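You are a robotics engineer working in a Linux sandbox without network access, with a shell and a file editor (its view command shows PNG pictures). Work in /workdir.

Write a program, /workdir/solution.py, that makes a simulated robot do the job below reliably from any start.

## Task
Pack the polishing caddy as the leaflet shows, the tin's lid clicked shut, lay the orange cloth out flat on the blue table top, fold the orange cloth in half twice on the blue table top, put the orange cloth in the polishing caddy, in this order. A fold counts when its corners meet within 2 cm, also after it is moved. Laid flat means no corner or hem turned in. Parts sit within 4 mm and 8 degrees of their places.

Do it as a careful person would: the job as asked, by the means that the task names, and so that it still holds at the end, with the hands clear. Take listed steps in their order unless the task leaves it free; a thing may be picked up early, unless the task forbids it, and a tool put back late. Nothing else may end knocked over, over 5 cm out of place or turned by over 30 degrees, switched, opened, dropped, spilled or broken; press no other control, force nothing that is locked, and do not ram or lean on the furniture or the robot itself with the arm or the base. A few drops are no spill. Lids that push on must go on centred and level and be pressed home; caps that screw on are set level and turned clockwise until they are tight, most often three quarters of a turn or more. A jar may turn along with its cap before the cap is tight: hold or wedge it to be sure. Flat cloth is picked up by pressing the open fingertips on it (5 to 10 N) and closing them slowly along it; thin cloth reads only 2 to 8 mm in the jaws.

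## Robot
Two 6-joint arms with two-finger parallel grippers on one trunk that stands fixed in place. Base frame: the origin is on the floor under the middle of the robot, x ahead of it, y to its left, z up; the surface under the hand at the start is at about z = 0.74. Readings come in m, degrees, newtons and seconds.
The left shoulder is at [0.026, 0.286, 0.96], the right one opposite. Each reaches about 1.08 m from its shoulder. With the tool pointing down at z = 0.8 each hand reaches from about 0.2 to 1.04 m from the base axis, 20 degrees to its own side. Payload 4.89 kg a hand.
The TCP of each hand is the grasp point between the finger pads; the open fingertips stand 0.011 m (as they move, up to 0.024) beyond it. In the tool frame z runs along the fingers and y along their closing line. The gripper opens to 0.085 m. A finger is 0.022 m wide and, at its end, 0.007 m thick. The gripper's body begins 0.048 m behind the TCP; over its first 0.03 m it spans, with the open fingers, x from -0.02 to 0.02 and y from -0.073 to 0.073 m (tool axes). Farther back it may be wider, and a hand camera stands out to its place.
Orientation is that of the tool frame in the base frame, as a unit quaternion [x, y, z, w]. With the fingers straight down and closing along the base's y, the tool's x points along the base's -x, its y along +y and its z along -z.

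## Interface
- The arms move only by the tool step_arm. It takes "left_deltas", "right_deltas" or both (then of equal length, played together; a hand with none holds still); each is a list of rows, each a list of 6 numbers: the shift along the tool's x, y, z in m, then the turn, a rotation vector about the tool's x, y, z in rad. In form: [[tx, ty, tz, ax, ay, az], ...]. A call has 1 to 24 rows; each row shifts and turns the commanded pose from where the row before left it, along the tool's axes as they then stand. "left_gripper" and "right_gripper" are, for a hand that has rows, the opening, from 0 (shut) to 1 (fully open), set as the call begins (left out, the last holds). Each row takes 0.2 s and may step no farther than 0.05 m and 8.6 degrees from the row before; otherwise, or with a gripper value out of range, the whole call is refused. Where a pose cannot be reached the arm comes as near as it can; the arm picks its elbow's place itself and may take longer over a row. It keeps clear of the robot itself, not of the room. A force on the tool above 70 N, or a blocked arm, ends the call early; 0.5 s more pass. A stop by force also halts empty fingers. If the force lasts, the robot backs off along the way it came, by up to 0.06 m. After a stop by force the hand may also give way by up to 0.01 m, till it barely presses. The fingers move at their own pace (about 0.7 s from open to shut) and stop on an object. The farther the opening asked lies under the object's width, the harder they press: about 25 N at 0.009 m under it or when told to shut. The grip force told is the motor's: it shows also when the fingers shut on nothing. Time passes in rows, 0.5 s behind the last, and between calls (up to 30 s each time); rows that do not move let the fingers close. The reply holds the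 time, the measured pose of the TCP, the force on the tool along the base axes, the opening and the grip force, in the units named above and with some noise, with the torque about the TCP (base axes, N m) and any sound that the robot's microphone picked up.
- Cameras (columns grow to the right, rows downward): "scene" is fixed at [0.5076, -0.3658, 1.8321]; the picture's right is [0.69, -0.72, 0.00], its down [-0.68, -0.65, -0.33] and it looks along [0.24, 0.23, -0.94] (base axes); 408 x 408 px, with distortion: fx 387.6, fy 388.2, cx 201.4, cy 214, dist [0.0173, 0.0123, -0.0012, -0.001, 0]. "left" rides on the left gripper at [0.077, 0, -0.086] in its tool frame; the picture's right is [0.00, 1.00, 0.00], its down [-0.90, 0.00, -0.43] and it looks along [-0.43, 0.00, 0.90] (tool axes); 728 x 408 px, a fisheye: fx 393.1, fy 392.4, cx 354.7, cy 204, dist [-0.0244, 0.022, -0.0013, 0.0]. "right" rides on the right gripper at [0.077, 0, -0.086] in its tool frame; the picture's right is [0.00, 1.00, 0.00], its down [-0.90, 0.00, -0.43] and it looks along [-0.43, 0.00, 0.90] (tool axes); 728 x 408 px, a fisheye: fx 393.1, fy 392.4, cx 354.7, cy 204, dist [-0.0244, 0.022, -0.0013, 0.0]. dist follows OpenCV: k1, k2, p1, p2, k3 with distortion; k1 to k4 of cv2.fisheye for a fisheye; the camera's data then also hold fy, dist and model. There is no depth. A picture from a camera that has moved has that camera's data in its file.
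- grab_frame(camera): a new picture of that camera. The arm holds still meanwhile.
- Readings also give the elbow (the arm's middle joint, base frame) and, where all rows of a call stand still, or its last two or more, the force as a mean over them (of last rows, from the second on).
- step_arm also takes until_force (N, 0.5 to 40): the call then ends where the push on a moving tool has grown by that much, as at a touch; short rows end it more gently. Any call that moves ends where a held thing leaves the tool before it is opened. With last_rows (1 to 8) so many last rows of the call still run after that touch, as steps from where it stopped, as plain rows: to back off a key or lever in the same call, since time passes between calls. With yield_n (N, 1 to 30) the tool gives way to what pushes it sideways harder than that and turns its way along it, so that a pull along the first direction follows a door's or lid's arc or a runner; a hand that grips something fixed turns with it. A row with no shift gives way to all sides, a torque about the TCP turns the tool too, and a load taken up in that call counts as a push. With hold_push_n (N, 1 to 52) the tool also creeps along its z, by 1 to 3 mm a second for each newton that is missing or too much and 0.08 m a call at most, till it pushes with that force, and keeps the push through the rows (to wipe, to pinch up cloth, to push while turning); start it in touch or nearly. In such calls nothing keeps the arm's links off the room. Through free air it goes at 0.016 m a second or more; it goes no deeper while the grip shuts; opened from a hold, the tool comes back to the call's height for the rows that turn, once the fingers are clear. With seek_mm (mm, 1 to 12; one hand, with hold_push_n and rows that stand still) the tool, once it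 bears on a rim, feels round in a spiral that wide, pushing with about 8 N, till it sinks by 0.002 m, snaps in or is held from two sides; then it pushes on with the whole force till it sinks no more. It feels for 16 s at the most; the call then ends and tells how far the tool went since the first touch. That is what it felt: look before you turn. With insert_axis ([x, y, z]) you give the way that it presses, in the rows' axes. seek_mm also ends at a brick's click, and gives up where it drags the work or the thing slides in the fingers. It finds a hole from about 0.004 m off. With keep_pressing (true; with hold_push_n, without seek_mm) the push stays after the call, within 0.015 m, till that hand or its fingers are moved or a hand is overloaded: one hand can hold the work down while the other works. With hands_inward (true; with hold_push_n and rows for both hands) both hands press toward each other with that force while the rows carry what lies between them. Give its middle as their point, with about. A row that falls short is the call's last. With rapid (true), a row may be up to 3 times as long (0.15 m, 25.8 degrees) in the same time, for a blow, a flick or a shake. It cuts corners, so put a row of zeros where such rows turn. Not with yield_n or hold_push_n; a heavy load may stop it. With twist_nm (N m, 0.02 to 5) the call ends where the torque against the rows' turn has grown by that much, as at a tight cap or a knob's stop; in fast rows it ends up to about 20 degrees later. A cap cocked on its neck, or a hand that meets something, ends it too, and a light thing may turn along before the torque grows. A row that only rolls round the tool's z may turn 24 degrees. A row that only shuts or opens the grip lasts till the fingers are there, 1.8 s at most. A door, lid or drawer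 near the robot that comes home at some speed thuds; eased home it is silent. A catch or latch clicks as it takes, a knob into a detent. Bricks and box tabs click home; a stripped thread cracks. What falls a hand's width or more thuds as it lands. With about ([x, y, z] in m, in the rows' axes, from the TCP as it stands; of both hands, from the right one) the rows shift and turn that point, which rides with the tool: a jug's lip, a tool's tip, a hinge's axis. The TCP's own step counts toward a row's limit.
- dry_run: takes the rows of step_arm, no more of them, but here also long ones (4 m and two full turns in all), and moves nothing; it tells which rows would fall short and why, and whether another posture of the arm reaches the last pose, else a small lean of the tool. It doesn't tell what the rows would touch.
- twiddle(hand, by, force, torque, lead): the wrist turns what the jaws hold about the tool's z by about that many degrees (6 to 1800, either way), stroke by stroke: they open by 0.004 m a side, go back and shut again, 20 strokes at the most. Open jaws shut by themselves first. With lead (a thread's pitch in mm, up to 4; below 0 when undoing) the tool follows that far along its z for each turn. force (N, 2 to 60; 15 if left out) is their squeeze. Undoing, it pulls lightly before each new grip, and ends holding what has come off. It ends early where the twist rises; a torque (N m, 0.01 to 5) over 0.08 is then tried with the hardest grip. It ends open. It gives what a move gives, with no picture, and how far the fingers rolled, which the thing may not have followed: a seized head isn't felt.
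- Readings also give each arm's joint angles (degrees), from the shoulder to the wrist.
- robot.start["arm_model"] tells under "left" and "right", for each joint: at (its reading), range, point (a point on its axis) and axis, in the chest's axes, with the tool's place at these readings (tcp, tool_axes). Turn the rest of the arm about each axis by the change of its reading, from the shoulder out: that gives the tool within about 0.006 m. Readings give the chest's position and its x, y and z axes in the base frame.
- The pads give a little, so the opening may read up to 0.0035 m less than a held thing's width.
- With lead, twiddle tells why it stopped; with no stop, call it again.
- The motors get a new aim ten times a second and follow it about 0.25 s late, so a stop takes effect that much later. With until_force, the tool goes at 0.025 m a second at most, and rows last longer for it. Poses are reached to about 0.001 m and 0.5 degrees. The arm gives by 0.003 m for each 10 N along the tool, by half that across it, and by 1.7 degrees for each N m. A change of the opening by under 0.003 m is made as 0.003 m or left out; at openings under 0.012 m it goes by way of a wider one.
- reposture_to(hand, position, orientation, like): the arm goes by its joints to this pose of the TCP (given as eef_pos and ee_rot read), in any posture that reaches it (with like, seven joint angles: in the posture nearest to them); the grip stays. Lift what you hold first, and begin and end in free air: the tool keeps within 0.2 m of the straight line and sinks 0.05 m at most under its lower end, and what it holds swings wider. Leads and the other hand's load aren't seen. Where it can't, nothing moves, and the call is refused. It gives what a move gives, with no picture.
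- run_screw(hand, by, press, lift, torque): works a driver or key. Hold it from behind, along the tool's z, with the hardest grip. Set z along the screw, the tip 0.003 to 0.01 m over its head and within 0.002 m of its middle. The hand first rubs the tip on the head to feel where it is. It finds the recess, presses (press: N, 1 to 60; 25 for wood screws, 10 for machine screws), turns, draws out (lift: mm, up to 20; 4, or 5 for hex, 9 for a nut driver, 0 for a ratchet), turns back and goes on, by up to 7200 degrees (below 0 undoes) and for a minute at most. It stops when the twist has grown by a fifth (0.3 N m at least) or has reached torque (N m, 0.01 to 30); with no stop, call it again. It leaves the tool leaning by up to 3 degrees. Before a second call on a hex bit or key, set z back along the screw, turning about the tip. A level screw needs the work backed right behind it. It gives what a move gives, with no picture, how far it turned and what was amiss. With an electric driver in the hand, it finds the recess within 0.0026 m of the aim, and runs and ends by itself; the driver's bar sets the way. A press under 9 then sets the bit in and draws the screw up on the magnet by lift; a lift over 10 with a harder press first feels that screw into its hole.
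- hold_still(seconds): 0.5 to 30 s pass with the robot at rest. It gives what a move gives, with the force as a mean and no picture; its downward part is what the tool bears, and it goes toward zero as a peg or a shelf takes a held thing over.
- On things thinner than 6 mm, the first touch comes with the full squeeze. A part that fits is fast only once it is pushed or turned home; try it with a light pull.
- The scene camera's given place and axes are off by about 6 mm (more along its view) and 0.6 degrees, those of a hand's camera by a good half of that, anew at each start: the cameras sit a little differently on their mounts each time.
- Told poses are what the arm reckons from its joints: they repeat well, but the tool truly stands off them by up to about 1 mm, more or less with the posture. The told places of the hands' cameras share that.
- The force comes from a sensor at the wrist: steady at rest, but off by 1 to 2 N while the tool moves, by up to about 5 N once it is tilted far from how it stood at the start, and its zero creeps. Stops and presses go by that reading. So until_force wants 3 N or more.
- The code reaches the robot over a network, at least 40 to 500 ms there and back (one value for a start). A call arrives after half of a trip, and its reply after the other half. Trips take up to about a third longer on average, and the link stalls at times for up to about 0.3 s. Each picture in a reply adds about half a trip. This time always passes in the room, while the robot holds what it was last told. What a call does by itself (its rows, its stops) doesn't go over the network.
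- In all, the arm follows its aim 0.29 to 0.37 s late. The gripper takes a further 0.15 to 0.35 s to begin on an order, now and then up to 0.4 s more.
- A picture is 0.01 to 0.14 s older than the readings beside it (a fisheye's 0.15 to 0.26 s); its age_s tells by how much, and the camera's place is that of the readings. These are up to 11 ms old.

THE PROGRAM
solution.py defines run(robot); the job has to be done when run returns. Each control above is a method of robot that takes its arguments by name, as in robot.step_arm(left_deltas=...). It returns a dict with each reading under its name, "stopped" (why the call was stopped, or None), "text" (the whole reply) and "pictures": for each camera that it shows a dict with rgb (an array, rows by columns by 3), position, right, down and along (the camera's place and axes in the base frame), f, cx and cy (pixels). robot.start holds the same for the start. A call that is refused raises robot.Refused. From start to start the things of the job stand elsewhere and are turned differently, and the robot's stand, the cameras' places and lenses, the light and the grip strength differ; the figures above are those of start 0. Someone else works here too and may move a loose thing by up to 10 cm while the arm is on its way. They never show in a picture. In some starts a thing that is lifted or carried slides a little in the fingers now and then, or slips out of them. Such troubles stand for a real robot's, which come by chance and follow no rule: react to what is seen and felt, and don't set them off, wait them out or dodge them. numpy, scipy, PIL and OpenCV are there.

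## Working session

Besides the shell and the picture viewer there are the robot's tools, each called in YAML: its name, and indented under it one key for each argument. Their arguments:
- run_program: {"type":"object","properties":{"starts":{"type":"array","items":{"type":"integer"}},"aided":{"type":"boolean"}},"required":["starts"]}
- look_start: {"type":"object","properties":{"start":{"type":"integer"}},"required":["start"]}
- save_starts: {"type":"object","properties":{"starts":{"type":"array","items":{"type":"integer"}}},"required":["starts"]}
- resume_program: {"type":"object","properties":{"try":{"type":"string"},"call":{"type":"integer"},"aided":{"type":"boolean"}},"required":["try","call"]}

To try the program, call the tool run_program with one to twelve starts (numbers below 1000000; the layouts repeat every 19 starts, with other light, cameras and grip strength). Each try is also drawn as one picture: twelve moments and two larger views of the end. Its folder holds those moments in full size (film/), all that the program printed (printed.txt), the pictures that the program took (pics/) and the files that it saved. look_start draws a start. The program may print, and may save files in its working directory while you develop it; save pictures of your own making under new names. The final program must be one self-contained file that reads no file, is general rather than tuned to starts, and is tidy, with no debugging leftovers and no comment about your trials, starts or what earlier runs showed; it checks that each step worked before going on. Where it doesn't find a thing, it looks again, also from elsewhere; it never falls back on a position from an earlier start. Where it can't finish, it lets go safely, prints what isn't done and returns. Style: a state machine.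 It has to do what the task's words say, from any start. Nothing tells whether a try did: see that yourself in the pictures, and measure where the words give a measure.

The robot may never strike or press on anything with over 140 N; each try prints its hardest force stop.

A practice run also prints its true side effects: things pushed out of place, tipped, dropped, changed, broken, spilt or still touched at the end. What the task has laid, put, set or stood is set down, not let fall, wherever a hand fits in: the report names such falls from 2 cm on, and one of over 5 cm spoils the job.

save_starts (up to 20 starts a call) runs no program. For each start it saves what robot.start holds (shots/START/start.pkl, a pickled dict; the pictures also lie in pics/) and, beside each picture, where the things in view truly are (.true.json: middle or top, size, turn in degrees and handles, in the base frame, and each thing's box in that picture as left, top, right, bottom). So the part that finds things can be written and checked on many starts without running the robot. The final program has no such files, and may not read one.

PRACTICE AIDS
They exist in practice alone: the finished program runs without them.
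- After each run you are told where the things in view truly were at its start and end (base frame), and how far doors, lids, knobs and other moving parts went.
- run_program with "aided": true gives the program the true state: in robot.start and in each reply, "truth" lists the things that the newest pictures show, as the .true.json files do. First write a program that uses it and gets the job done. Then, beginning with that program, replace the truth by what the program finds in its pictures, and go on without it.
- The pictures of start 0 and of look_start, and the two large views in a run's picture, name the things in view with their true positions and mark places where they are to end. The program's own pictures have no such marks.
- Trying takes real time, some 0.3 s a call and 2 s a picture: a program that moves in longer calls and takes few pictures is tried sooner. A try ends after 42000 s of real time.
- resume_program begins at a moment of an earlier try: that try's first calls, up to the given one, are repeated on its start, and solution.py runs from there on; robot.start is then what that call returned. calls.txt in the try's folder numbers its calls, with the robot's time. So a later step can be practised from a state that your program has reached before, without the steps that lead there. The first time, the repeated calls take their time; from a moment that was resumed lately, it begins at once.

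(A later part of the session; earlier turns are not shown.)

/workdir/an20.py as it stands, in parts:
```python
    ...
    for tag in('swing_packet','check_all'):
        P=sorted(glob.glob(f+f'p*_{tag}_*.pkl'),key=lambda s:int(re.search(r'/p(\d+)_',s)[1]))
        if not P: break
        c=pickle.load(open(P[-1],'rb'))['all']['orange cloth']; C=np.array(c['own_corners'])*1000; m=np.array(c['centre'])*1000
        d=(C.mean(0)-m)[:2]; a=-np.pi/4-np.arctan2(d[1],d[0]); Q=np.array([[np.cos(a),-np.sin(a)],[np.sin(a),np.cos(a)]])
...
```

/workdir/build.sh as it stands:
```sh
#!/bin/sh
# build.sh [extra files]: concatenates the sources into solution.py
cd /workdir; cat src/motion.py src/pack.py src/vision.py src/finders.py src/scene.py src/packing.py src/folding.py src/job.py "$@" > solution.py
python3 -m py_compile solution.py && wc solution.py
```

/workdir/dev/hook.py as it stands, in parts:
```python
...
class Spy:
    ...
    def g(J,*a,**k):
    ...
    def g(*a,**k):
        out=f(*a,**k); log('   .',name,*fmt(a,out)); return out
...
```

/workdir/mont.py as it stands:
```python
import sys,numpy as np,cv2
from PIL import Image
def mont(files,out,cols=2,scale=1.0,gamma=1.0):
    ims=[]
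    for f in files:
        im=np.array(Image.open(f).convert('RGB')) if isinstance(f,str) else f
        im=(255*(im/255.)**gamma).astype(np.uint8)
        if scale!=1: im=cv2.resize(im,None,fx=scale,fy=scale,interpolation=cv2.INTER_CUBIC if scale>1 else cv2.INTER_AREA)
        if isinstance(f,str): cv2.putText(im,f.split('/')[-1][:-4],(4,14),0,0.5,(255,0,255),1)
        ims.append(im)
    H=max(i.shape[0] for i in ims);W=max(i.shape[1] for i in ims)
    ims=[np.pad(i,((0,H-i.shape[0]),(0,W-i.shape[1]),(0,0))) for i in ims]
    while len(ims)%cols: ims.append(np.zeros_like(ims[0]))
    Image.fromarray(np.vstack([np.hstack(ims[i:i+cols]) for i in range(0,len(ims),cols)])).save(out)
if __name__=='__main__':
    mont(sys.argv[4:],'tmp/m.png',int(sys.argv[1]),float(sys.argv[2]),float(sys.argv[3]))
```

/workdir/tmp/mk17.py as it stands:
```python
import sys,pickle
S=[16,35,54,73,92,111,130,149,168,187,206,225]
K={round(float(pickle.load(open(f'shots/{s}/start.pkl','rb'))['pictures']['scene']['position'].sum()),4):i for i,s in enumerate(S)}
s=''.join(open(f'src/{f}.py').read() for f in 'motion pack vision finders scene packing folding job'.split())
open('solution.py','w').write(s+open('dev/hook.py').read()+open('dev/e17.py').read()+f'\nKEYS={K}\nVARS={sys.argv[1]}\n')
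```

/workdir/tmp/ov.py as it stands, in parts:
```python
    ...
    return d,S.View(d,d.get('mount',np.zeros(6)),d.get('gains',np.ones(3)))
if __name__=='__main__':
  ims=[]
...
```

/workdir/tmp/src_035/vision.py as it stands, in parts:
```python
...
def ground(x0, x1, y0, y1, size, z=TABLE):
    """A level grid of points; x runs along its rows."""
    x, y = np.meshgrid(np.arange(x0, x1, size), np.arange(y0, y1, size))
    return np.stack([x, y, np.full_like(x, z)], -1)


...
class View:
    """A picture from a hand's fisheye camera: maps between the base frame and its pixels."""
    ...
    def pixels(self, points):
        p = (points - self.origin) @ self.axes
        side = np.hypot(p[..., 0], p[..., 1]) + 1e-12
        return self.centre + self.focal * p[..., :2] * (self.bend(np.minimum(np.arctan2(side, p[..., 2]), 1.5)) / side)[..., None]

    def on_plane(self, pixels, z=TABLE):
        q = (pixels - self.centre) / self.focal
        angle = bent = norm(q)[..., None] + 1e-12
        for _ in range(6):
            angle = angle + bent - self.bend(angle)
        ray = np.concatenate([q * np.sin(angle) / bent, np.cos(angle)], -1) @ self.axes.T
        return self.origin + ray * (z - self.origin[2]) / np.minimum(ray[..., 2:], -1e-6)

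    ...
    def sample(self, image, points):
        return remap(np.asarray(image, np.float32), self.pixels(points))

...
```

run_program:
  starts: [16,35,54,73,92,111,130,149,168,187,206,225]
  aided: true

```text
start 16: the program crashed; ended at 131 s after 61 calls; force stops 0; side effects: none; picture: runs/036_start16/film.png
truly, at the start (base frame, m): polishing caddy middle [0.789, -0.351, 0.755], turned 21.0 degrees; wax tin middle [0.74, 0.288, 0.757], turned -71.0 degrees; polish bottle middle [0.84, 0.263, 0.788], turned -67.0 degrees; tire shine bottle middle [0.956, 0.225, 0.783], turned 150.0 degrees; glass cleaner bottle middle [0.62, 0.373, 0.778], turned 99.0 degrees; wax tin lid middle [0.595, 0.231, 0.746], turned -145.0 degrees; orange cloth middle [0.658, 0.021, 0.743], its own corners [[0.52, 0.133, 0.741], [0.546, -0.173, 0.747], [0.639, 0.113, 0.742], [0.827, 0.153, 0.741]], 64% lying open; blue table top top [0.86, -0.02, 0.74], turned -90.0 degrees; polishing caddy top [0.801, -0.383, 0.744], turned 21.0 degrees
truly, at the end (base frame, m): polishing caddy middle [0.789, -0.351, 0.755], turned 21.0 degrees; wax tin middle [0.74, 0.554, 0.757], turned -82.0 degrees; polish bottle middle [0.84, 0.547, 0.788], turned -71.0 degrees; tire shine bottle middle [0.956, 0.225, 0.783], turned 150.0 degrees; glass cleaner bottle middle [0.635, 0.559, 0.778], turned 83.0 degrees; wax tin lid middle [0.595, 0.555, 0.746], turned -155.0 degrees; orange cloth middle [0.644, 0.086, 0.741], its own corners [[0.49, -0.077, 0.741], [0.799, -0.074, 0.745], [0.798, 0.241, 0.741], [0.491, 0.237, 0.742]], 98% lying open; blue table top top [0.86, -0.02, 0.74], turned -90.0 degrees; polishing caddy top [0.801, -0.383, 0.744], turned 21.0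 degrees
Traceback (most recent call last):
  File "solution.py", line 1960, in run
    J.survey(); clear(J); play(J,'inspect_cloth')
                          ~~~~^^^^^^^^^^^^^^^^^^^
  File "solution.py", line 1954, in play
    state=getattr(J,state)()
  File "solution.py", line 1829, in g
    try: out=f(J)
             ~^^^
  File "solution.py", line 1574, in fold_once
    across, middles = np.cross(along, Z), self.hem_middles({"right": np.array([a, b]), "left": np.array([c, d])}, heading(along))
                                          ~~~~~~~~~~~~~~~~^^^^^^^^^^^^^^^^^^^^^^^^^^^^^^^^^^^^^^^^^^^^^^^^^^^^^^^^^^^^^^^^^^^^^^^
  File "solution.py", line 1843, in g
    out=f(*a,**k); log('   .',name,*fmt(a,out)); return out
  File "solution.py", line 1477, in hem_middles
    raise Trouble("the cloth is not where it was")
<run_path>.Trouble: the cloth is not where it was

start 35: the program ran to its end; ended at 401 s after 195 calls; force stops 0; side effects: none; picture: runs/036_start35/film.png
truly, at the start (base frame, m): polishing caddy middle [0.789, -0.351, 0.755], turned 21.0 degrees; wax tin middle [0.74, 0.288, 0.757], turned -71.0 degrees; polish bottle middle [0.84, 0.263, 0.788], turned -67.0 degrees; tire shine bottle middle [0.956, 0.225, 0.783], turned 150.0 degrees; glass cleaner bottle middle [0.62, 0.373, 0.778], turned 99.0 degrees; wax tin lid middle [0.595, 0.231, 0.746], turned -145.0 degrees; orange cloth middle [0.658, 0.021, 0.743], its own corners [[0.52, 0.133, 0.741], [0.546, -0.173, 0.747], [0.639, 0.113, 0.742], [0.827, 0.153, 0.741]], 64% lying open; blue table top top [0.86, -0.02, 0.74], turned -90.0 degrees; polishing caddy top [0.801, -0.383, 0.744], turned 21.0 degrees
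truly, at the end (base frame, m): polishing caddy middle [0.789, -0.351, 0.755], turned 21.0 degrees; tire shine bottle middle [0.956, 0.225, 0.783], turned 150.0 degrees; orange cloth middle [0.791, -0.387, 0.751], its own corners [[0.709, -0.337, 0.75], [0.704, -0.337, 0.748], [0.699, -0.335, 0.746], [0.708, -0.338, 0.745]], 26% lying open; blue table top top [0.86, -0.02, 0.74], turned -90.0 degrees; polishing caddy top [0.801, -0.383, 0.744], turned 21.0 degrees; caddy leaflet middle [1.102, -0.24, 0.873], turned -102.0 degrees

start 54: the program ran to its end; ended at 378 s after 199 calls; force stops 0; side effects: none; picture: runs/036_start54/film.png
truly, at the start (base frame, m): polishing caddy middle [0.788, -0.352, 0.755], turned 21.0 degrees; wax tin middle [0.74, 0.288, 0.757], turned -71.0 degrees; polish bottle middle [0.84, 0.262, 0.788], turned -67.0 degrees; tire shine bottle middle [0.957, 0.225, 0.783], turned 150.0 degrees; glass cleaner bottle middle [0.621, 0.373, 0.778], turned 99.0 degrees; wax tin lid middle [0.595, 0.231, 0.746], turned -145.0 degrees; orange cloth middle [0.658, 0.02, 0.743], its own corners [[0.52, 0.133, 0.741], [0.546, -0.174, 0.747], [0.639, 0.113, 0.742], [0.828, 0.153, 0.741]], 64% lying open; blue table top top [0.86, -0.02, 0.74], turned -90.0 degrees; polishing caddy top [0.801, -0.383, 0.744], turned 21.0 degrees
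truly, at the end (base frame, m): polishing caddy middle [0.788, -0.352, 0.755], turned 21.0 degrees; wax tin middle [0.74, 0.554, 0.757], turned -63.0 degrees; polish bottle middle [0.84, 0.547, 0.788], turned -70.0 degrees; tire shine bottle middle [0.957, 0.225, 0.783], turned 150.0 degrees; orange cloth middle [0.807, -0.399, 0.753], its own corners [[0.902, -0.447, 0.745], [0.908, -0.44, 0.745], [0.898, -0.43, 0.75], [0.894, -0.423, 0.756]], 25% lying open; blue table top top [0.86, -0.02, 0.74], turned -90.0 degrees; polishing caddy top [0.801, -0.383, 0.744], turned 21.0 degrees; caddy leaflet middle [1.102, -0.241, 0.873], turned -102.0 degrees

start 73: the program ran to its end; ended at 338 s after 199 calls; force stops 0; side effects: none; picture: runs/036_start73/film.png
truly, at the start (base frame, m): polishing caddy middle [0.788, -0.352, 0.755], turned 21.0 degrees; wax tin middle [0.74, 0.288, 0.757], turned -71.0 degrees; polish bottle middle [0.84, 0.262, 0.788], turned -67.0 degrees; tire shine bottle middle [0.957, 0.225, 0.783], turned 150.0 degrees; glass cleaner bottle middle [0.621, 0.373, 0.778], turned 99.0 degrees; wax tin lid middle [0.595, 0.231, 0.746], turned -145.0 degrees; orange cloth middle [0.658, 0.02, 0.743], its own corners [[0.52, 0.133, 0.741], [0.546, -0.174, 0.747], [0.639, 0.113, 0.742], [0.828, 0.153, 0.741]], 64% lying open; blue table top top [0.86, -0.02, 0.74], turned -90.0 degrees; polishing caddy top [0.801, -0.383, 0.744], turned 21.0 degrees
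truly, at the end (base frame, m): polishing caddy middle [0.788, -0.352, 0.755], turned 21.0 degrees; polish bottle middle [0.839, 0.55, 0.788], turned -68.0 degrees; tire shine bottle middle [0.957, 0.225, 0.783], turned 150.0 degrees; orange cloth middle [0.809, -0.385, 0.757], its own corners [[0.892, -0.434, 0.745], [0.897, -0.426, 0.745], [0.9, -0.426, 0.746], [0.894, -0.417, 0.748]], 22% lying open; blue table top top [0.86, -0.02, 0.74], turned -90.0 degrees; polishing caddy top [0.801, -0.383, 0.744], turned 21.0 degrees; caddy leaflet middle [1.102, -0.241, 0.873], turned -102.0 degrees

start 92: the program ran to its end; ended at 405 s after 207 calls; force stops 0; side effects: none; picture: runs/036_start92/film.png
truly, at the start (base frame, m): polishing caddy middle [0.789, -0.351, 0.755], turned 21.0 degrees; wax tin middle [0.74, 0.288, 0.757], turned -71.0 degrees; polish bottle middle [0.84, 0.263, 0.788], turned -67.0 degrees; tire shine bottle middle [0.956, 0.225, 0.783], turned 150.0 degrees; glass cleaner bottle middle [0.62, 0.373, 0.778], turned 99.0 degrees; wax tin lid middle [0.595, 0.231, 0.746], turned -145.0 degrees; orange cloth middle [0.658, 0.021, 0.743], its own corners [[0.52, 0.133, 0.741], [0.546, -0.173, 0.747], [0.639, 0.113, 0.742], [0.827, 0.153, 0.741]], 64% lying open; blue table top top [0.86, -0.02, 0.74], turned -90.0 degrees; polishing caddy top [0.801, -0.383, 0.744], turned 21.0 degrees
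truly, at the end (base frame, m): polishing caddy middle [0.789, -0.351, 0.755], turned 21.0 degrees; wax tin middle [0.741, 0.555, 0.757], turned -81.0 degrees; polish bottle middle [0.84, 0.549, 0.788], turned -66.0 degrees; tire shine bottle middle [0.956, 0.225, 0.783], turned 150.0 degrees; wax tin lid middle [0.596, 0.555, 0.746], turned -155.0 degrees; orange cloth middle [0.786, -0.384, 0.749], its own corners [[0.714, -0.308, 0.745], [0.707, -0.327, 0.754], [0.695, -0.335, 0.747], [0.696, -0.338, 0.745]], 27% lying open; blue table top top [0.86, -0.02, 0.74], turned -90.0 degrees; polishing caddy top [0.801, -0.383, 0.744], turned 21.0 degrees; caddy leaflet middle [1.102, -0.24, 0.873], turned -102.0 degrees

start 111: the program ran to its end; ended at 580 s after 314 calls; force stops 0; side effects: pk cloth is still touched; picture: runs/036_start111/film.png
truly, at the start (base frame, m): polishing caddy middle [0.789, -0.351, 0.755], turned 21.0 degrees; wax tin middle [0.74, 0.288, 0.757], turned -71.0 degrees; polish bottle middle [0.84, 0.263, 0.788], turned -67.0 degrees; tire shine bottle middle [0.956, 0.225, 0.783], turned 150.0 degrees; glass cleaner bottle middle [0.62, 0.373, 0.778], turned 99.0 degrees; wax tin lid middle [0.595, 0.231, 0.746], turned -145.0 degrees; orange cloth middle [0.658, 0.021, 0.743], its own corners [[0.52, 0.133, 0.741], [0.546, -0.173, 0.747], [0.639, 0.113, 0.742], [0.827, 0.153, 0.741]], 64% lying open; blue table top top [0.86, -0.02, 0.74], turned -90.0 degrees; polishing caddy top [0.801, -0.383, 0.744], turned 21.0 degrees
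truly, at the end (base frame, m): polishing caddy middle [0.789, -0.351, 0.755], turned 21.0 degrees; wax tin middle [0.74, 0.554, 0.757], turned -55.0 degrees; polish bottle middle [0.839, 0.546, 0.788], turned -69.0 degrees; tire shine bottle middle [0.956, 0.225, 0.783], turned 150.0 degrees; glass cleaner bottle middle [0.634, 0.558, 0.778], turned 67.0 degrees; wax tin lid middle [0.594, 0.555, 0.746], turned -151.0 degrees; orange cloth middle [0.594, 0.263, 0.871], its own corners [[0.546, 0.261, 1.021], [0.684, 0.25, 0.776], [0.483, 0.215, 0.752], [0.56, 0.256, 1.019]], 15% lying open; blue table top top [0.86, -0.02, 0.74], turned -90.0 degrees; polishing caddy top [0.801, -0.383, 0.744], turned 21.0 degrees

start 130: the program ran to its end; ended at 431 s after 211 calls; force stops 0; side effects: none; picture: runs/036_start130/film.png
truly, at the start (base frame, m): polishing caddy middle [0.788, -0.352, 0.755], turned 21.0 degrees; wax tin middle [0.74, 0.288, 0.757], turned -71.0 degrees; polish bottle middle [0.84, 0.262, 0.788], turned -67.0 degrees; tire shine bottle middle [0.957, 0.225, 0.783], turned 150.0 degrees; glass cleaner bottle middle [0.621, 0.373, 0.778], turned 99.0 degrees; wax tin lid middle [0.595, 0.231, 0.746], turned -145.0 degrees; orange cloth middle [0.658, 0.02, 0.743], its own corners [[0.52, 0.133, 0.741], [0.546, -0.174, 0.747], [0.639, 0.113, 0.742], [0.828, 0.153, 0.741]], 64% lying open; blue table top top [0.86, -0.02, 0.74], turned -90.0 degrees; polishing caddy top [0.801, -0.383, 0.744], turned 21.0 degrees
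truly, at the end (base frame, m): polishing caddy middle [0.789, -0.352, 0.755], turned 21.0 degrees; tire shine bottle middle [0.957, 0.225, 0.783], turned 150.0 degrees; orange cloth middle [0.804, -0.395, 0.751], its own corners [[0.901, -0.434, 0.745], [0.9, -0.444, 0.745], [0.898, -0.426, 0.747], [0.895, -0.426, 0.757]], 27% lying open; blue table top top [0.86, -0.02, 0.74], turned -90.0 degrees; polishing caddy top [0.801, -0.384, 0.744], turned 21.0 degrees; caddy leaflet middle [1.102, -0.241, 0.873], turned -102.0 degrees

start 149: the program ran to its end; ended at 337 s after 199 calls; force stops 0; side effects: none; picture: runs/036_start149/film.png
truly, at the start (base frame, m): polishing caddy middle [0.788, -0.352, 0.755], turned 21.0 degrees; wax tin middle [0.74, 0.288, 0.757], turned -71.0 degrees; polish bottle middle [0.84, 0.262, 0.788], turned -67.0 degrees; tire shine bottle middle [0.957, 0.225, 0.783], turned 150.0 degrees; glass cleaner bottle middle [0.621, 0.373, 0.778], turned 99.0 degrees; wax tin lid middle [0.595, 0.231, 0.746], turned -145.0 degrees; orange cloth middle [0.658, 0.02, 0.743], its own corners [[0.52, 0.133, 0.741], [0.546, -0.174, 0.747], [0.639, 0.113, 0.742], [0.828, 0.153, 0.741]], 64% lying open; blue table top top [0.86, -0.02, 0.74], turned -90.0 degrees; polishing caddy top [0.801, -0.383, 0.744], turned 21.0 degrees
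truly, at the end (base frame, m): polishing caddy middle [0.788, -0.352, 0.755], turned 21.0 degrees; wax tin middle [0.74, 0.556, 0.757], turned -62.0 degrees; polish bottle middle [0.84, 0.549, 0.788], turned -68.0 degrees; tire shine bottle middle [0.957, 0.225, 0.783], turned 150.0 degrees; glass cleaner bottle middle [0.636, 0.559, 0.778], turned 69.0 degrees; wax tin lid middle [0.595, 0.558, 0.746], turned -151.0 degrees; orange cloth middle [0.761, -0.365, 0.76], its own corners [[0.901, -0.445, 0.745], [0.906, -0.427, 0.757], [0.684, -0.22, 0.761], [0.72, -0.236, 0.763]], 40% lying open; blue table top top [0.86, -0.02, 0.74], turned -90.0 degrees; polishing caddy top [0.801, -0.383, 0.744], turned 21.0 degrees; caddy leaflet middle [1.102, -0.241, 0.873], turned -102.0 degrees

start 168: the program ran to its end; ended at 391 s after 195 calls; force stops 0; side effects: none; picture: runs/036_start168/film.png
truly, at the start (base frame, m): polishing caddy middle [0.788, -0.352, 0.755], turned 21.0 degrees; wax tin middle [0.74, 0.288, 0.757], turned -71.0 degrees; polish bottle middle [0.84, 0.262, 0.788], turned -67.0 degrees; tire shine bottle middle [0.957, 0.225, 0.783], turned 150.0 degrees; glass cleaner bottle middle [0.621, 0.373, 0.778], turned 99.0 degrees; wax tin lid middle [0.595, 0.231, 0.746], turned -145.0 degrees; orange cloth middle [0.658, 0.02, 0.743], its own corners [[0.52, 0.133, 0.741], [0.546, -0.174, 0.747], [0.639, 0.113, 0.742], [0.828, 0.153, 0.741]], 64% lying open; blue table top top [0.86, -0.02, 0.74], turned -90.0 degrees; polishing caddy top [0.801, -0.383, 0.744], turned 21.0 degrees
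truly, at the end (base frame, m): polishing caddy middle [0.788, -0.352, 0.755], turned 21.0 degrees; wax tin middle [0.74, 0.554, 0.757], turned -63.0 degrees; polish bottle middle [0.839, 0.547, 0.788], turned -66.0 degrees; tire shine bottle middle [0.957, 0.225, 0.783], turned 150.0 degrees; wax tin lid middle [0.595, 0.553, 0.746], turned -150.0 degrees; orange cloth middle [0.789, -0.388, 0.75], its own corners [[0.705, -0.328, 0.75], [0.695, -0.33, 0.745], [0.71, -0.325, 0.746], [0.702, -0.335, 0.745]], 26% lying open; blue table top top [0.86, -0.02, 0.74], turned -90.0 degrees; polishing caddy top [0.801, -0.383, 0.744], turned 21.0 degrees; caddy leaflet middle [1.102, -0.241, 0.873], turned -102.0 degrees

start 187: the program ran to its end; ended at 364 s after 195 calls; force stops 0; side effects: none; picture: runs/036_start187/film.png
truly, at the start (base frame, m): polishing caddy middle [0.788, -0.352, 0.755], turned 21.0 degrees; wax tin middle [0.74, 0.288, 0.757], turned -71.0 degrees; polish bottle middle [0.84, 0.262, 0.788], turned -67.0 degrees; tire shine bottle middle [0.957, 0.225, 0.783], turned 150.0 degrees; glass cleaner bottle middle [0.621, 0.373, 0.778], turned 99.0 degrees; wax tin lid middle [0.595, 0.231, 0.746], turned -145.0 degrees; orange cloth middle [0.658, 0.02, 0.743], its own corners [[0.52, 0.133, 0.741], [0.546, -0.174, 0.747], [0.639, 0.113, 0.742], [0.828, 0.153, 0.741]], 64% lying open; blue table top top [0.86, -0.02, 0.74], turned -90.0 degrees; polishing caddy top [0.801, -0.383, 0.744], turned 21.0 degrees
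truly, at the end (base frame, m): polishing caddy middle [0.788, -0.352, 0.755], turned 21.0 degrees; tire shine bottle middle [0.957, 0.225, 0.783], turned 150.0 degrees; orange cloth middle [0.795, -0.39, 0.75], its own corners [[0.71, -0.331, 0.749], [0.694, -0.337, 0.745], [0.711, -0.331, 0.747], [0.713, -0.335, 0.745]], 27% lying open; blue table top top [0.86, -0.02, 0.74], turned -90.0 degrees; polishing caddy top [0.801, -0.383, 0.744], turned 21.0 degrees; caddy leaflet middle [1.102, -0.241, 0.873], turned -102.0 degrees

start 206: the program ran to its end; ended at 417 s after 199 calls; force stops 0; side effects: none; picture: runs/036_start206/film.png
truly, at the start (base frame, m): polishing caddy middle [0.789, -0.351, 0.755], turned 21.0 degrees; wax tin middle [0.74, 0.288, 0.757], turned -71.0 degrees; polish bottle middle [0.84, 0.263, 0.788], turned -67.0 degrees; tire shine bottle middle [0.956, 0.225, 0.783], turned 150.0 degrees; glass cleaner bottle middle [0.62, 0.373, 0.778], turned 99.0 degrees; wax tin lid middle [0.595, 0.231, 0.746], turned -145.0 degrees; orange cloth middle [0.658, 0.021, 0.743], its own corners [[0.52, 0.133, 0.741], [0.546, -0.173, 0.747], [0.639, 0.113, 0.742], [0.827, 0.153, 0.741]], 64% lying open; blue table top top [0.86, -0.02, 0.74], turned -90.0 degrees; polishing caddy top [0.801, -0.383, 0.744], turned 21.0 degrees
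truly, at the end (base frame, m): polishing caddy middle [0.789, -0.351, 0.755], turned 21.0 degrees; tire shine bottle middle [0.956, 0.225, 0.783], turned 150.0 degrees; orange cloth middle [0.802, -0.388, 0.751], its own corners [[0.896, -0.453, 0.745], [0.9, -0.45, 0.75], [0.895, -0.421, 0.748], [0.888, -0.415, 0.75]], 27% lying open; blue table top top [0.86, -0.02, 0.74], turned -90.0 degrees; polishing caddy top [0.801, -0.383, 0.744], turned 21.0 degrees; caddy leaflet middle [1.102, -0.24, 0.873], turned -102.0 degrees

start 225: the program ran to its end; ended at 474 s after 282 calls; force stops 0; side effects: none; picture: runs/036_start225/film.png
truly, at the start (base frame, m): polishing caddy middle [0.788, -0.352, 0.755], turned 21.0 degrees; wax tin middle [0.74, 0.288, 0.757], turned -71.0 degrees; polish bottle middle [0.84, 0.262, 0.788], turned -67.0 degrees; tire shine bottle middle [0.957, 0.225, 0.783], turned 150.0 degrees; glass cleaner bottle middle [0.621, 0.373, 0.778], turned 99.0 degrees; wax tin lid middle [0.595, 0.231, 0.746], turned -145.0 degrees; orange cloth middle [0.658, 0.02, 0.743], its own corners [[0.52, 0.133, 0.741], [0.546, -0.174, 0.747], [0.639, 0.113, 0.742], [0.828, 0.153, 0.741]], 64% lying open; blue table top top [0.86, -0.02, 0.74], turned -90.0 degrees; polishing caddy top [0.801, -0.383, 0.744], turned 21.0 degrees
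truly, at the end (base frame, m): polishing caddy middle [0.788, -0.352, 0.755], turned 21.0 degrees; wax tin middle [0.739, 0.557, 0.757], turned -65.0 degrees; polish bottle middle [0.84, 0.548, 0.788], turned -69.0 degrees; tire shine bottle middle [0.957, 0.225, 0.783], turned 150.0 degrees; glass cleaner bottle middle [0.635, 0.556, 0.778], turned 74.0 degrees; wax tin lid middle [0.595, 0.554, 0.746], turned -150.0 degrees; orange cloth middle [0.818, -0.402, 0.754], its own corners [[0.93, -0.43, 0.746], [0.889, -0.415, 0.746], [0.895, -0.442, 0.75], [0.92, -0.414, 0.747]], 25% lying open; blue table top top [0.86, -0.02, 0.74], turned -90.0 degrees; polishing caddy top [0.801, -0.383, 0.744], turned 21.0 degrees; caddy leaflet middle [1.102, -0.241, 0.873], turned -102.0 degrees
```

```bash
cd /workdir
for s in 16 35 54 73 92 111 130 149 168 187 206 225; do echo "--- $s"; grep -E "^VAR|^== |FOLD2|BEFORE|  END|TROUBLE|^ends|SNAP (turn24|side2|lay15|layout)" runs/036_start$s/log.txt | cut -c1-200 | sed 's/call [0-9]*//' | awk '/^==/{printf "%s ",$2; next}{print ""; printf "%s",$0}' ; echo; done
```

```text
--- 16

VAR {'H': None, 'p': 0, 'lb': 0.007, 'out': 0.026, 'flip': 0, 'drag': 0.035}survey inspect_cloth spread fold_once 
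!! TROUBLE Trouble('the cloth is not where it was')
--- 35

VAR {'H': None, 'p': 0, 'lb': 0.007, 'out': 0.026, 'flip': 0, 'drag': 0.01}survey inspect_cloth spread fold_once pull_strip fold_again 
ends [[443.6, 167.1], [435.1, 324.2]] [[746.3, 161.5], [759.8, 328.3]]
   SNAP turn24 own [[740, 173, 759], [736, 166, 763], [747, 157, 743], [746, 166, 741]] open 0.27 top 0.768 gap 24
   SNAP side2 own [[740, 164, 746], [739, 159, 745], [747, 158, 743], [746, 166, 741]] open 0.27 top 0.763 gap 10
   FOLD2 own [[740, 164, 746], [739, 159, 745], [747, 158, 743], [746, 166, 741]] open 0.27 top 0.763 gap 10swing_packet take_packet 
   BEFORE own [[430, 212, 736], [426, 212, 733], [425, 205, 728], [433, 205, 730]] open 0.27 top 0.763 gap 11carry_packet lay_packet 
   SNAP lay15 own [[718, -341, 778], [716, -339, 778], [712, -339, 781], [717, -344, 777]] open 0.25 top 0.782 gap 8
   SNAP layout own [[709, -337, 750], [704, -337, 748], [699, -335, 746], [708, -338, 745]] open 0.26 top 0.764 gap 10
   END own [[709, -337, 750], [704, -337, 748], [699, -335, 746], [708, -338, 745]] open 0.26 top 0.764 gap 10
--- 54

VAR {'H': None, 'p': 0, 'lb': 0.007, 'out': 0.026, 'flip': 1, 'drag': 0.035}survey inspect_cloth spread fold_once pull_strip fold_again 
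ends [[442.6, 164.1], [437.7, 322.4]] [[751.1, 161.0], [763.2, 326.1]]
   SNAP turn24 own [[760, 171, 761], [753, 162, 767], [751, 160, 743], [748, 168, 741]] open 0.25 top 0.78 gap 27
   SNAP side2 own [[760, 162, 744], [759, 155, 745], [751, 160, 743], [748, 168, 741]] open 0.26 top 0.78 gap 17
   FOLD2 own [[760, 162, 744], [759, 155, 745], [751, 160, 743], [748, 168, 741]] open 0.26 top 0.78 gap 17swing_packet take_packet 
   BEFORE own [[430, 194, 739], [424, 195, 737], [431, 203, 736], [439, 204, 736]] open 0.27 top 0.78 gap 17carry_packet lay_packet 
   SNAP lay15 own [[892, -428, 786], [897, -427, 787], [891, -420, 779], [889, -417, 777]] open 0.23 top 0.787 gap 16
   SNAP layout own [[902, -447, 745], [908, -440, 745], [898, -430, 750], [894, -423, 756]] open 0.25 top 0.777 gap 27
   END own [[902, -447, 745], [908, -440, 745], [898, -430, 750], [894, -423, 756]] open 0.25 top 0.777 gap 27
--- 73

VAR {'H': None, 'p': 0, 'lb': 0.007, 'out': 0.026, 'flip': 1, 'drag': 0.01}survey inspect_cloth spread fold_once pull_strip fold_again 
ends [[443.4, 165.3], [433.8, 323.5]] [[747.1, 161.6], [757.8, 326.2]]
   SNAP turn24 own [[738, 173, 760], [734, 166, 764], [745, 155, 744], [745, 164, 742]] open 0.27 top 0.767 gap 25
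   SNAP side2 own [[741, 166, 746], [741, 161, 744], [747, 158, 743], [745, 164, 741]] open 0.27 top 0.762 gap 10
   FOLD2 own [[741, 166, 746], [741, 161, 744], [747, 158, 743], [745, 164, 741]] open 0.27 top 0.762 gap 10swing_packet take_packet 
   BEFORE own [[433, 208, 738], [429, 208, 735], [426, 203, 731], [432, 204, 731]] open 0.28 top 0.762 gap 11carry_packet lay_packet 
   SNAP lay15 own [[882, -421, 781], [888, -419, 782], [892, -421, 786], [889, -418, 783]] open 0.21 top 0.787 gap 11
   SNAP layout own [[892, -434, 745], [897, -426, 745], [900, -426, 746], [894, -417, 748]] open 0.22 top 0.784 gap 17
   END own [[892, -434, 745], [897, -426, 745], [900, -426, 746], [894, -417, 748]] open 0.22 top 0.784 gap 17
--- 92

VAR {'H': 0.135, 'p': 2, 'lb': 0.007, 'out': 0.026, 'flip': 0, 'drag': 0.035}survey inspect_cloth spread fold_once pull_strip fold_again 
ends [[444.8, 165.3], [436.7, 322.6]] [[746.6, 160.7], [758.2, 326.0]]
   SNAP turn24 own [[741, 172, 758], [734, 164, 763], [745, 160, 743], [743, 169, 741]] open 0.25 top 0.767 gap 24
   SNAP side2 own [[750, 164, 749], [741, 158, 752], [746, 160, 743], [743, 169, 741]] open 0.25 top 0.763 gap 15
   FOLD2 own [[750, 164, 749], [741, 158, 752], [746, 160, 743], [743, 169, 741]] open 0.25 top 0.763 gap 15swing_packet swing_packet take_packet 
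   BEFORE own [[416, 233, 718], [424, 210, 734], [429, 198, 728], [436, 199, 730]] open 0.27 top 0.763 gap 41carry_packet lay_packet 
   SNAP lay15 own [[715, -307, 758], [714, -330, 773], [710, -339, 780], [715, -344, 777]] open 0.26 top 0.781 gap 41
   SNAP layout own [[714, -308, 745], [707, -327, 754], [695, -335, 747], [696, -338, 745]] open 0.27 top 0.766 gap 34
   END own [[714, -308, 745], [707, -327, 754], [695, -335, 747], [696, -338, 745]] open 0.27 top 0.766 gap 34
--- 111

VAR {'H': 0.135, 'p': 2, 'lb': 0.007, 'out': 0.026, 'flip': 0, 'drag': 0.01}survey inspect_cloth spread fold_once pull_strip pull_strip spread fold_once pull_strip pull_strip spread spread fold_once pull_strip fold_again 
ends [[440.4, 169.4], [436.3, 326.5]] [[731.8, 157.8], [761.2, 331.7]]
   SNAP turn24 own [[708, 161, 771], [637, 279, 769], [764, 195, 741], [731, 158, 754]] open 0.27 top 0.783 gap 154
   SNAP side2 own [[719, 141, 761], [641, 278, 760], [764, 191, 741], [731, 151, 749]] open 0.28 top 0.771 gap 157
   FOLD2 own [[719, 141, 761], [641, 278, 760], [764, 191, 741], [731, 151, 749]] open 0.28 top 0.771 gap 157swing_packet take_packet 
   BEFORE own [[418, 201, 742], [562, 274, 760], [467, 159, 741], [430, 194, 730]] open 0.28 top 0.771 gap 162
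--- 130

VAR {'H': 0.135, 'p': 2, 'lb': 0.007, 'out': 0.026, 'flip': 1, 'drag': 0.035}survey inspect_cloth spread fold_once pull_strip fold_again 
ends [[445.2, 147.3], [433.3, 303.3]] [[743.8, 142.5], [755.0, 307.5]]
   SNAP turn24 own [[734, 159, 756], [726, 155, 758], [742, 141, 742], [742, 150, 741]] open 0.26 top 0.77 gap 26
   SNAP side2 own [[741, 154, 747], [741, 156, 754], [742, 141, 743], [742, 150, 741]] open 0.27 top 0.769 gap 18
   FOLD2 own [[741, 154, 747], [741, 156, 754], [742, 141, 743], [742, 150, 741]] open 0.27 top 0.769 gap 18swing_packet swing_packet take_packet 
   BEFORE own [[432, 186, 734], [430, 182, 739], [423, 196, 722], [431, 194, 725]] open 0.26 top 0.768 gap 23carry_packet lay_packet 
   SNAP lay15 own [[881, -436, 778], [888, -436, 784], [894, -426, 770], [891, -424, 770]] open 0.25 top 0.784 gap 18
   SNAP layout own [[892, -441, 772], [892, -445, 778], [897, -428, 769], [894, -426, 769]] open 0.26 top 0.778 gap 21
   END own [[901, -434, 745], [900, -444, 745], [898, -426, 747], [895, -426, 757]] open 0.27 top 0.766 gap 22
--- 149

VAR {'H': 0.135, 'p': 2, 'lb': 0.007, 'out': 0.026, 'flip': 1, 'drag': 0.01}survey inspect_cloth spread fold_once pull_strip fold_again 
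ends [[439.0, 167.4], [437.8, 324.6]] [[747.7, 161.5], [760.0, 326.4]]
   SNAP turn24 own [[746, 170, 764], [742, 164, 768], [749, 163, 744], [748, 169, 742]] open 0.23 top 0.781 gap 27
   SNAP side2 own [[766, 158, 741], [754, 157, 746], [750, 161, 742], [748, 168, 741]] open 0.25 top 0.781 gap 20
   FOLD2 own [[766, 158, 741], [754, 157, 746], [750, 161, 742], [748, 168, 741]] open 0.25 top 0.781 gap 20swing_packet take_packet 
   BEFORE own [[427, 186, 723], [427, 197, 729], [431, 208, 734], [438, 207, 735]] open 0.26 top 0.781 gap 26carry_packet lay_packet 
   SNAP lay15 own [[899, -422, 785], [902, -409, 770], [684, -220, 761], [720, -236, 763]] open 0.39 top 0.799 gap 295
   SNAP layout own [[908, -424, 782], [907, -417, 765], [684, -220, 761], [720, -236, 763]] open 0.4 top 0.799 gap 303
   END own [[901, -445, 745], [906, -427, 757], [684, -220, 761], [720, -236, 763]] open 0.4 top 0.799 gap 313
--- 168

VAR {'H': 0.135, 'p': 1.4, 'lb': 0.007, 'out': 0.026, 'flip': 0, 'drag': 0.035}survey inspect_cloth spread fold_once pull_strip fold_again 
ends [[441.0, 165.6], [437.0, 323.9]] [[749.1, 160.5], [762.8, 326.9]]
   SNAP turn24 own [[745, 169, 762], [741, 162, 766], [751, 160, 744], [750, 169, 742]] open 0.25 top 0.772 gap 26
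   SNAP side2 own [[755, 164, 749], [756, 160, 747], [750, 159, 743], [749, 168, 741]] open 0.25 top 0.772 gap 12
   FOLD2 own [[755, 164, 749], [756, 160, 747], [750, 159, 743], [749, 168, 741]] open 0.25 top 0.772 gap 12swing_packet take_packet 
   BEFORE own [[429, 194, 728], [429, 184, 722], [426, 205, 727], [434, 204, 729]] open 0.27 top 0.771 gap 21carry_packet lay_packet 
   SNAP lay15 own [[712, -338, 783], [718, -343, 776], [717, -327, 768], [722, -335, 767]] open 0.25 top 0.788 gap 19
   SNAP layout own [[705, -328, 750], [695, -330, 745], [710, -325, 746], [702, -335, 745]] open 0.26 top 0.769 gap 15
   END own [[705, -328, 750], [695, -330, 745], [710, -325, 746], [702, -335, 745]] open 0.26 top 0.769 gap 15
--- 187

VAR {'H': 0.135, 'p': 1.4, 'lb': 0.007, 'out': 0.026, 'flip': 0, 'drag': 0.01}survey inspect_cloth spread fold_once pull_strip fold_again 
ends [[442.5, 168.5], [436.3, 325.1]] [[746.1, 161.6], [758.8, 326.5]]
   SNAP turn24 own [[744, 177, 759], [739, 165, 768], [748, 160, 743], [745, 168, 741]] open 0.25 top 0.768 gap 27
   SNAP side2 own [[749, 165, 748], [749, 158, 748], [748, 160, 743], [745, 168, 741]] open 0.26 top 0.763 gap 12
   FOLD2 own [[749, 165, 748], [749, 158, 748], [748, 160, 743], [745, 168, 741]] open 0.26 top 0.763 gap 12swing_packet take_packet 
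   BEFORE own [[430, 191, 734], [428, 176, 729], [428, 198, 732], [436, 200, 733]] open 0.27 top 0.763 gap 25carry_packet lay_packet 
   SNAP lay15 own [[717, -338, 777], [707, -342, 786], [720, -334, 768], [725, -338, 764]] open 0.25 top 0.786 gap 28
   SNAP layout own [[710, -331, 749], [694, -337, 745], [711, -331, 747], [713, -335, 745]] open 0.27 top 0.767 gap 19
   END own [[710, -331, 749], [694, -337, 745], [711, -331, 747], [713, -335, 745]] open 0.27 top 0.767 gap 19
--- 206

VAR {'H': 0.135, 'p': 1.4, 'lb': 0.007, 'out': 0.026, 'flip': 1, 'drag': 0.035}survey inspect_cloth spread fold_once pull_strip fold_again 
ends [[442.6, 166.7], [439.4, 324.3]] [[749.9, 162.1], [762.8, 327.5]]
   SNAP turn24 own [[742, 170, 764], [738, 164, 767], [752, 162, 744], [750, 172, 742]] open 0.25 top 0.774 gap 28
   SNAP side2 own [[753, 166, 744], [750, 161, 746], [751, 161, 743], [749, 172, 741]] open 0.25 top 0.774 gap 12
   FOLD2 own [[753, 166, 744], [750, 161, 746], [751, 161, 743], [749, 172, 741]] open 0.25 top 0.774 gap 12swing_packet take_packet 
   BEFORE own [[429, 185, 733], [430, 179, 727], [428, 199, 731], [437, 199, 733]] open 0.26 top 0.773 gap 22carry_packet lay_packet 
   SNAP lay15 own [[881, -436, 783], [889, -434, 786], [887, -421, 770], [882, -420, 768]] open 0.25 top 0.787 gap 23
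   SNAP layout own [[896, -453, 745], [900, -450, 750], [895, -421, 748], [888, -415, 750]] open 0.27 top 0.767 gap 39
   END own [[896, -453, 745], [900, -450, 750], [895, -421, 748], [888, -415, 750]] open 0.27 top 0.767 gap 39
--- 225

VAR {'H': 0.135, 'p': 1.4, 'lb': 0.007, 'out': 0.026, 'flip': 1, 'drag': 0.01}survey inspect_cloth spread fold_once pull_strip pull_strip spread fold_once pull_strip fold_again 
ends [[435.3, 163.4], [440.1, 325.2]] [[740.1, 156.1], [766.8, 331.8]]
   SNAP turn24 own [[733, 158, 770], [711, 178, 757], [762, 187, 743], [739, 153, 753]] open 0.27 top 0.772 gap 53
   SNAP side2 own [[741, 147, 749], [719, 177, 759], [758, 184, 741], [736, 150, 749]] open 0.28 top 0.771 gap 43
   FOLD2 own [[741, 147, 749], [719, 177, 759], [758, 184, 741], [736, 150, 749]] open 0.28 top 0.771 gap 43swing_packet swing_packet take_packet 
   BEFORE own [[429, 198, 715], [439, 227, 751], [449, 184, 741], [425, 210, 717]] open 0.27 top 0.771 gap 47carry_packet lay_packet 
   SNAP lay15 own [[919, -425, 781], [887, -407, 760], [882, -432, 793], [916, -408, 774]] open 0.24 top 0.793 gap 45
   SNAP layout own [[925, -410, 778], [891, -414, 745], [897, -433, 778], [920, -407, 763]] open 0.25 top 0.778 gap 47
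   END own [[930, -430, 746], [889, -415, 746], [895, -442, 750], [920, -414, 747]] open 0.25 top 0.772 gap 43
```

```bash
cd /workdir && ls runs/036_start35 | tr '\n' ' '; python3 mont.py 2 1 1 runs/036_start35/p*_side2_l.png runs/036_start35/p*_side2_r.png runs/036_start73/p*_side2_l.png runs/036_start73/p*_side2_r.png runs/036_start187/p*_side2_l.png runs/036_start187/p*_side2_r.png runs/036_start54/p*_side2_l.png runs/036_start54/p*_side2_r.png
```

```text
calls.txt film film.png log.txt p00_survey_l.pkl p00_survey_l.png p01_survey_r.pkl p01_survey_r.png p02_survey_l.pkl p02_survey_l.png p03_survey_r.pkl p03_survey_r.png p04_survey_l.pkl p04_survey_l.png p05_survey_r.pkl p05_survey_r.png p06_survey_l.pkl p06_survey_l.png p07_survey_r.pkl p07_survey_r.png p08_survey_l.pkl p08_survey_l.png p09_survey_r.pkl p09_survey_r.png p10_inspect_cloth_l.pkl p10_inspect_cloth_l.png p11_spread_l.pkl p11_spread_l.png p12_fold_once_r.pkl p12_fold_once_r.png p13_fold_once_l.pkl p13_fold_once_l.png p14_fold_once_l.pkl p14_fold_once_l.png p15_pull_strip_l.pkl p15_pull_strip_l.png p16_turn12_l.pkl p16_turn12_l.png p17_turn12_r.pkl p17_turn12_r.png p18_turn18_l.pkl p18_turn18_l.png p19_turn18_r.pkl p19_turn18_r.png p20_turn24_l.pkl p20_turn24_l.png p21_turn24_r.pkl p21_turn24_r.png p22_side2_l.pkl p22_side2_l.png p23_side2_r.pkl p23_side2_r.png p24_fold_again_l.pkl p24_fold_again_l.png p25_swing_packet_l.pkl p25_swing_packet_l.png p26_hang_l.pkl p26_hang_l.png p27_carry_packet_l.pkl p27_carry_packet_l.png p28_lay0_l.pkl p28_lay0_l.png p29_lay3_l.pkl p29_lay3_l.png p30_lay6_l.pkl p30_lay6_l.png p31_lay9_l.pkl p31_lay9_l.png p32_lay12_l.pkl p32_lay12_l.png p33_lay15_l.pkl p33_lay15_l.png p34_layout_l.pkl p34_layout_l.png p35_end_r.pkl p35_end_r.png pics printed.txt solution.py state_fold_again_93.pkl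 state_take_packet_143.pkl 
```

View /workdir/tmp/m.png

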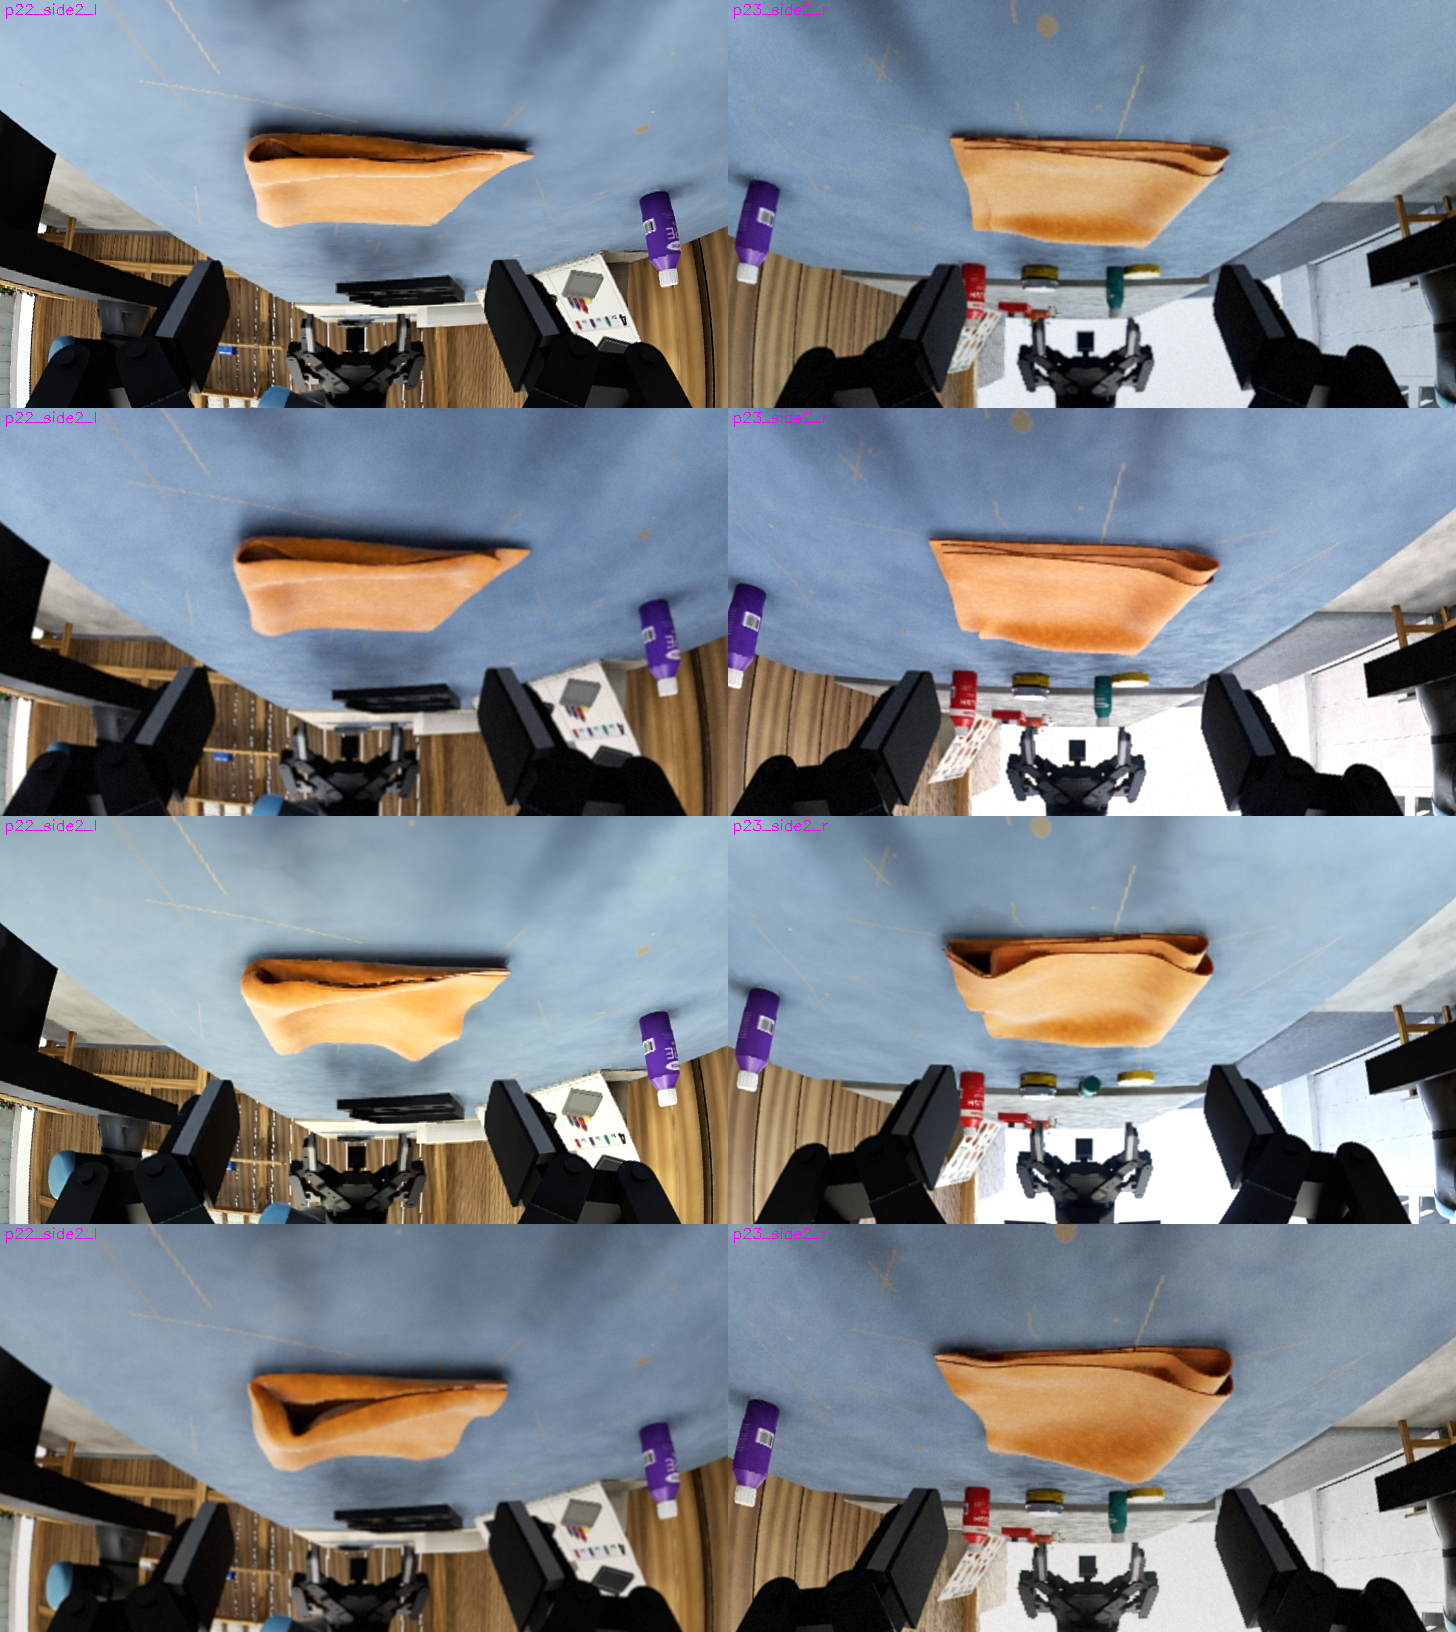

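```bash
cd /workdir && cat > tmp/ov2.py <<'E'
"""rectified pictures with true own corners: ov2.py TAG[,TAG] RUN START..."""
import sys,glob,re,pickle,cv2,numpy as np,types
S=types.ModuleType('S'); exec(''.join(open(f'/workdir/src/{f}.py').read() for f in 'motion pack vision finders'.split()),S.__dict__)
def load(p):
    d=pickle.load(open(p,'rb')); d['rgb']=cv2.imread(p[:-4]+'.png')[...,::-1]
    return d,S.View(d,d.get('mount',np.zeros(6)),d.get('gains',np.ones(3)))
def rect(p,label,px=.0007,half=.125):
    d,v=load(p); c=d['all']['orange cloth']; m=np.array(c['centre']); g=S.ground(m[0]-half,m[0]+half,m[1]-half,m[1]+half,px,.746)
    im=np.ascontiguousarray((v.sample(v.rgb,g)*255).clip(0,255).astype(np.uint8)[...,::-1]); n=int(2*half/px)-1
    for k,C in zip('ABCD',c['own_corners']):
        q=v.on_plane(v.pixels(np.array([C])),.746)[0]; p=tuple(int(x) for x in (q-g[0,0])[:2]/px); cv2.circle(im,p,2,(255,0,0),-1); cv2.putText(im,k,(p[0]+4,p[1]),0,.4,(255,255,255),1)
    cv2.putText(im,label,(4,n-6),0,.5,(0,255,255),1); return im[:n,:n]
def sheet(ims,cols=4):
    while len(ims)%cols: ims.append(ims[0]*0)
    cv2.imwrite('/workdir/tmp/m.png',np.vstack([np.hstack(ims[i:i+cols]) for i in range(0,len(ims),cols)]))
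if __name__=='__main__':
  ims=[]
  for s in sys.argv[3:]:
    for tag in sys.argv[1].split(','):
      P=sorted(glob.glob(f'/workdir/runs/{sys.argv[2]}_start{s}/p*_{tag}_*.pkl'),key=lambda s:int(re.search(r'/p(\d+)_',s)[1]))
      ims.append(rect(P[-1],f'{s} {tag}'))
  sheet(ims)
E
python3 tmp/ov2.py fold_again,end 036 35 73 54 92 130 168 187 206
```

```text
(no output)
```

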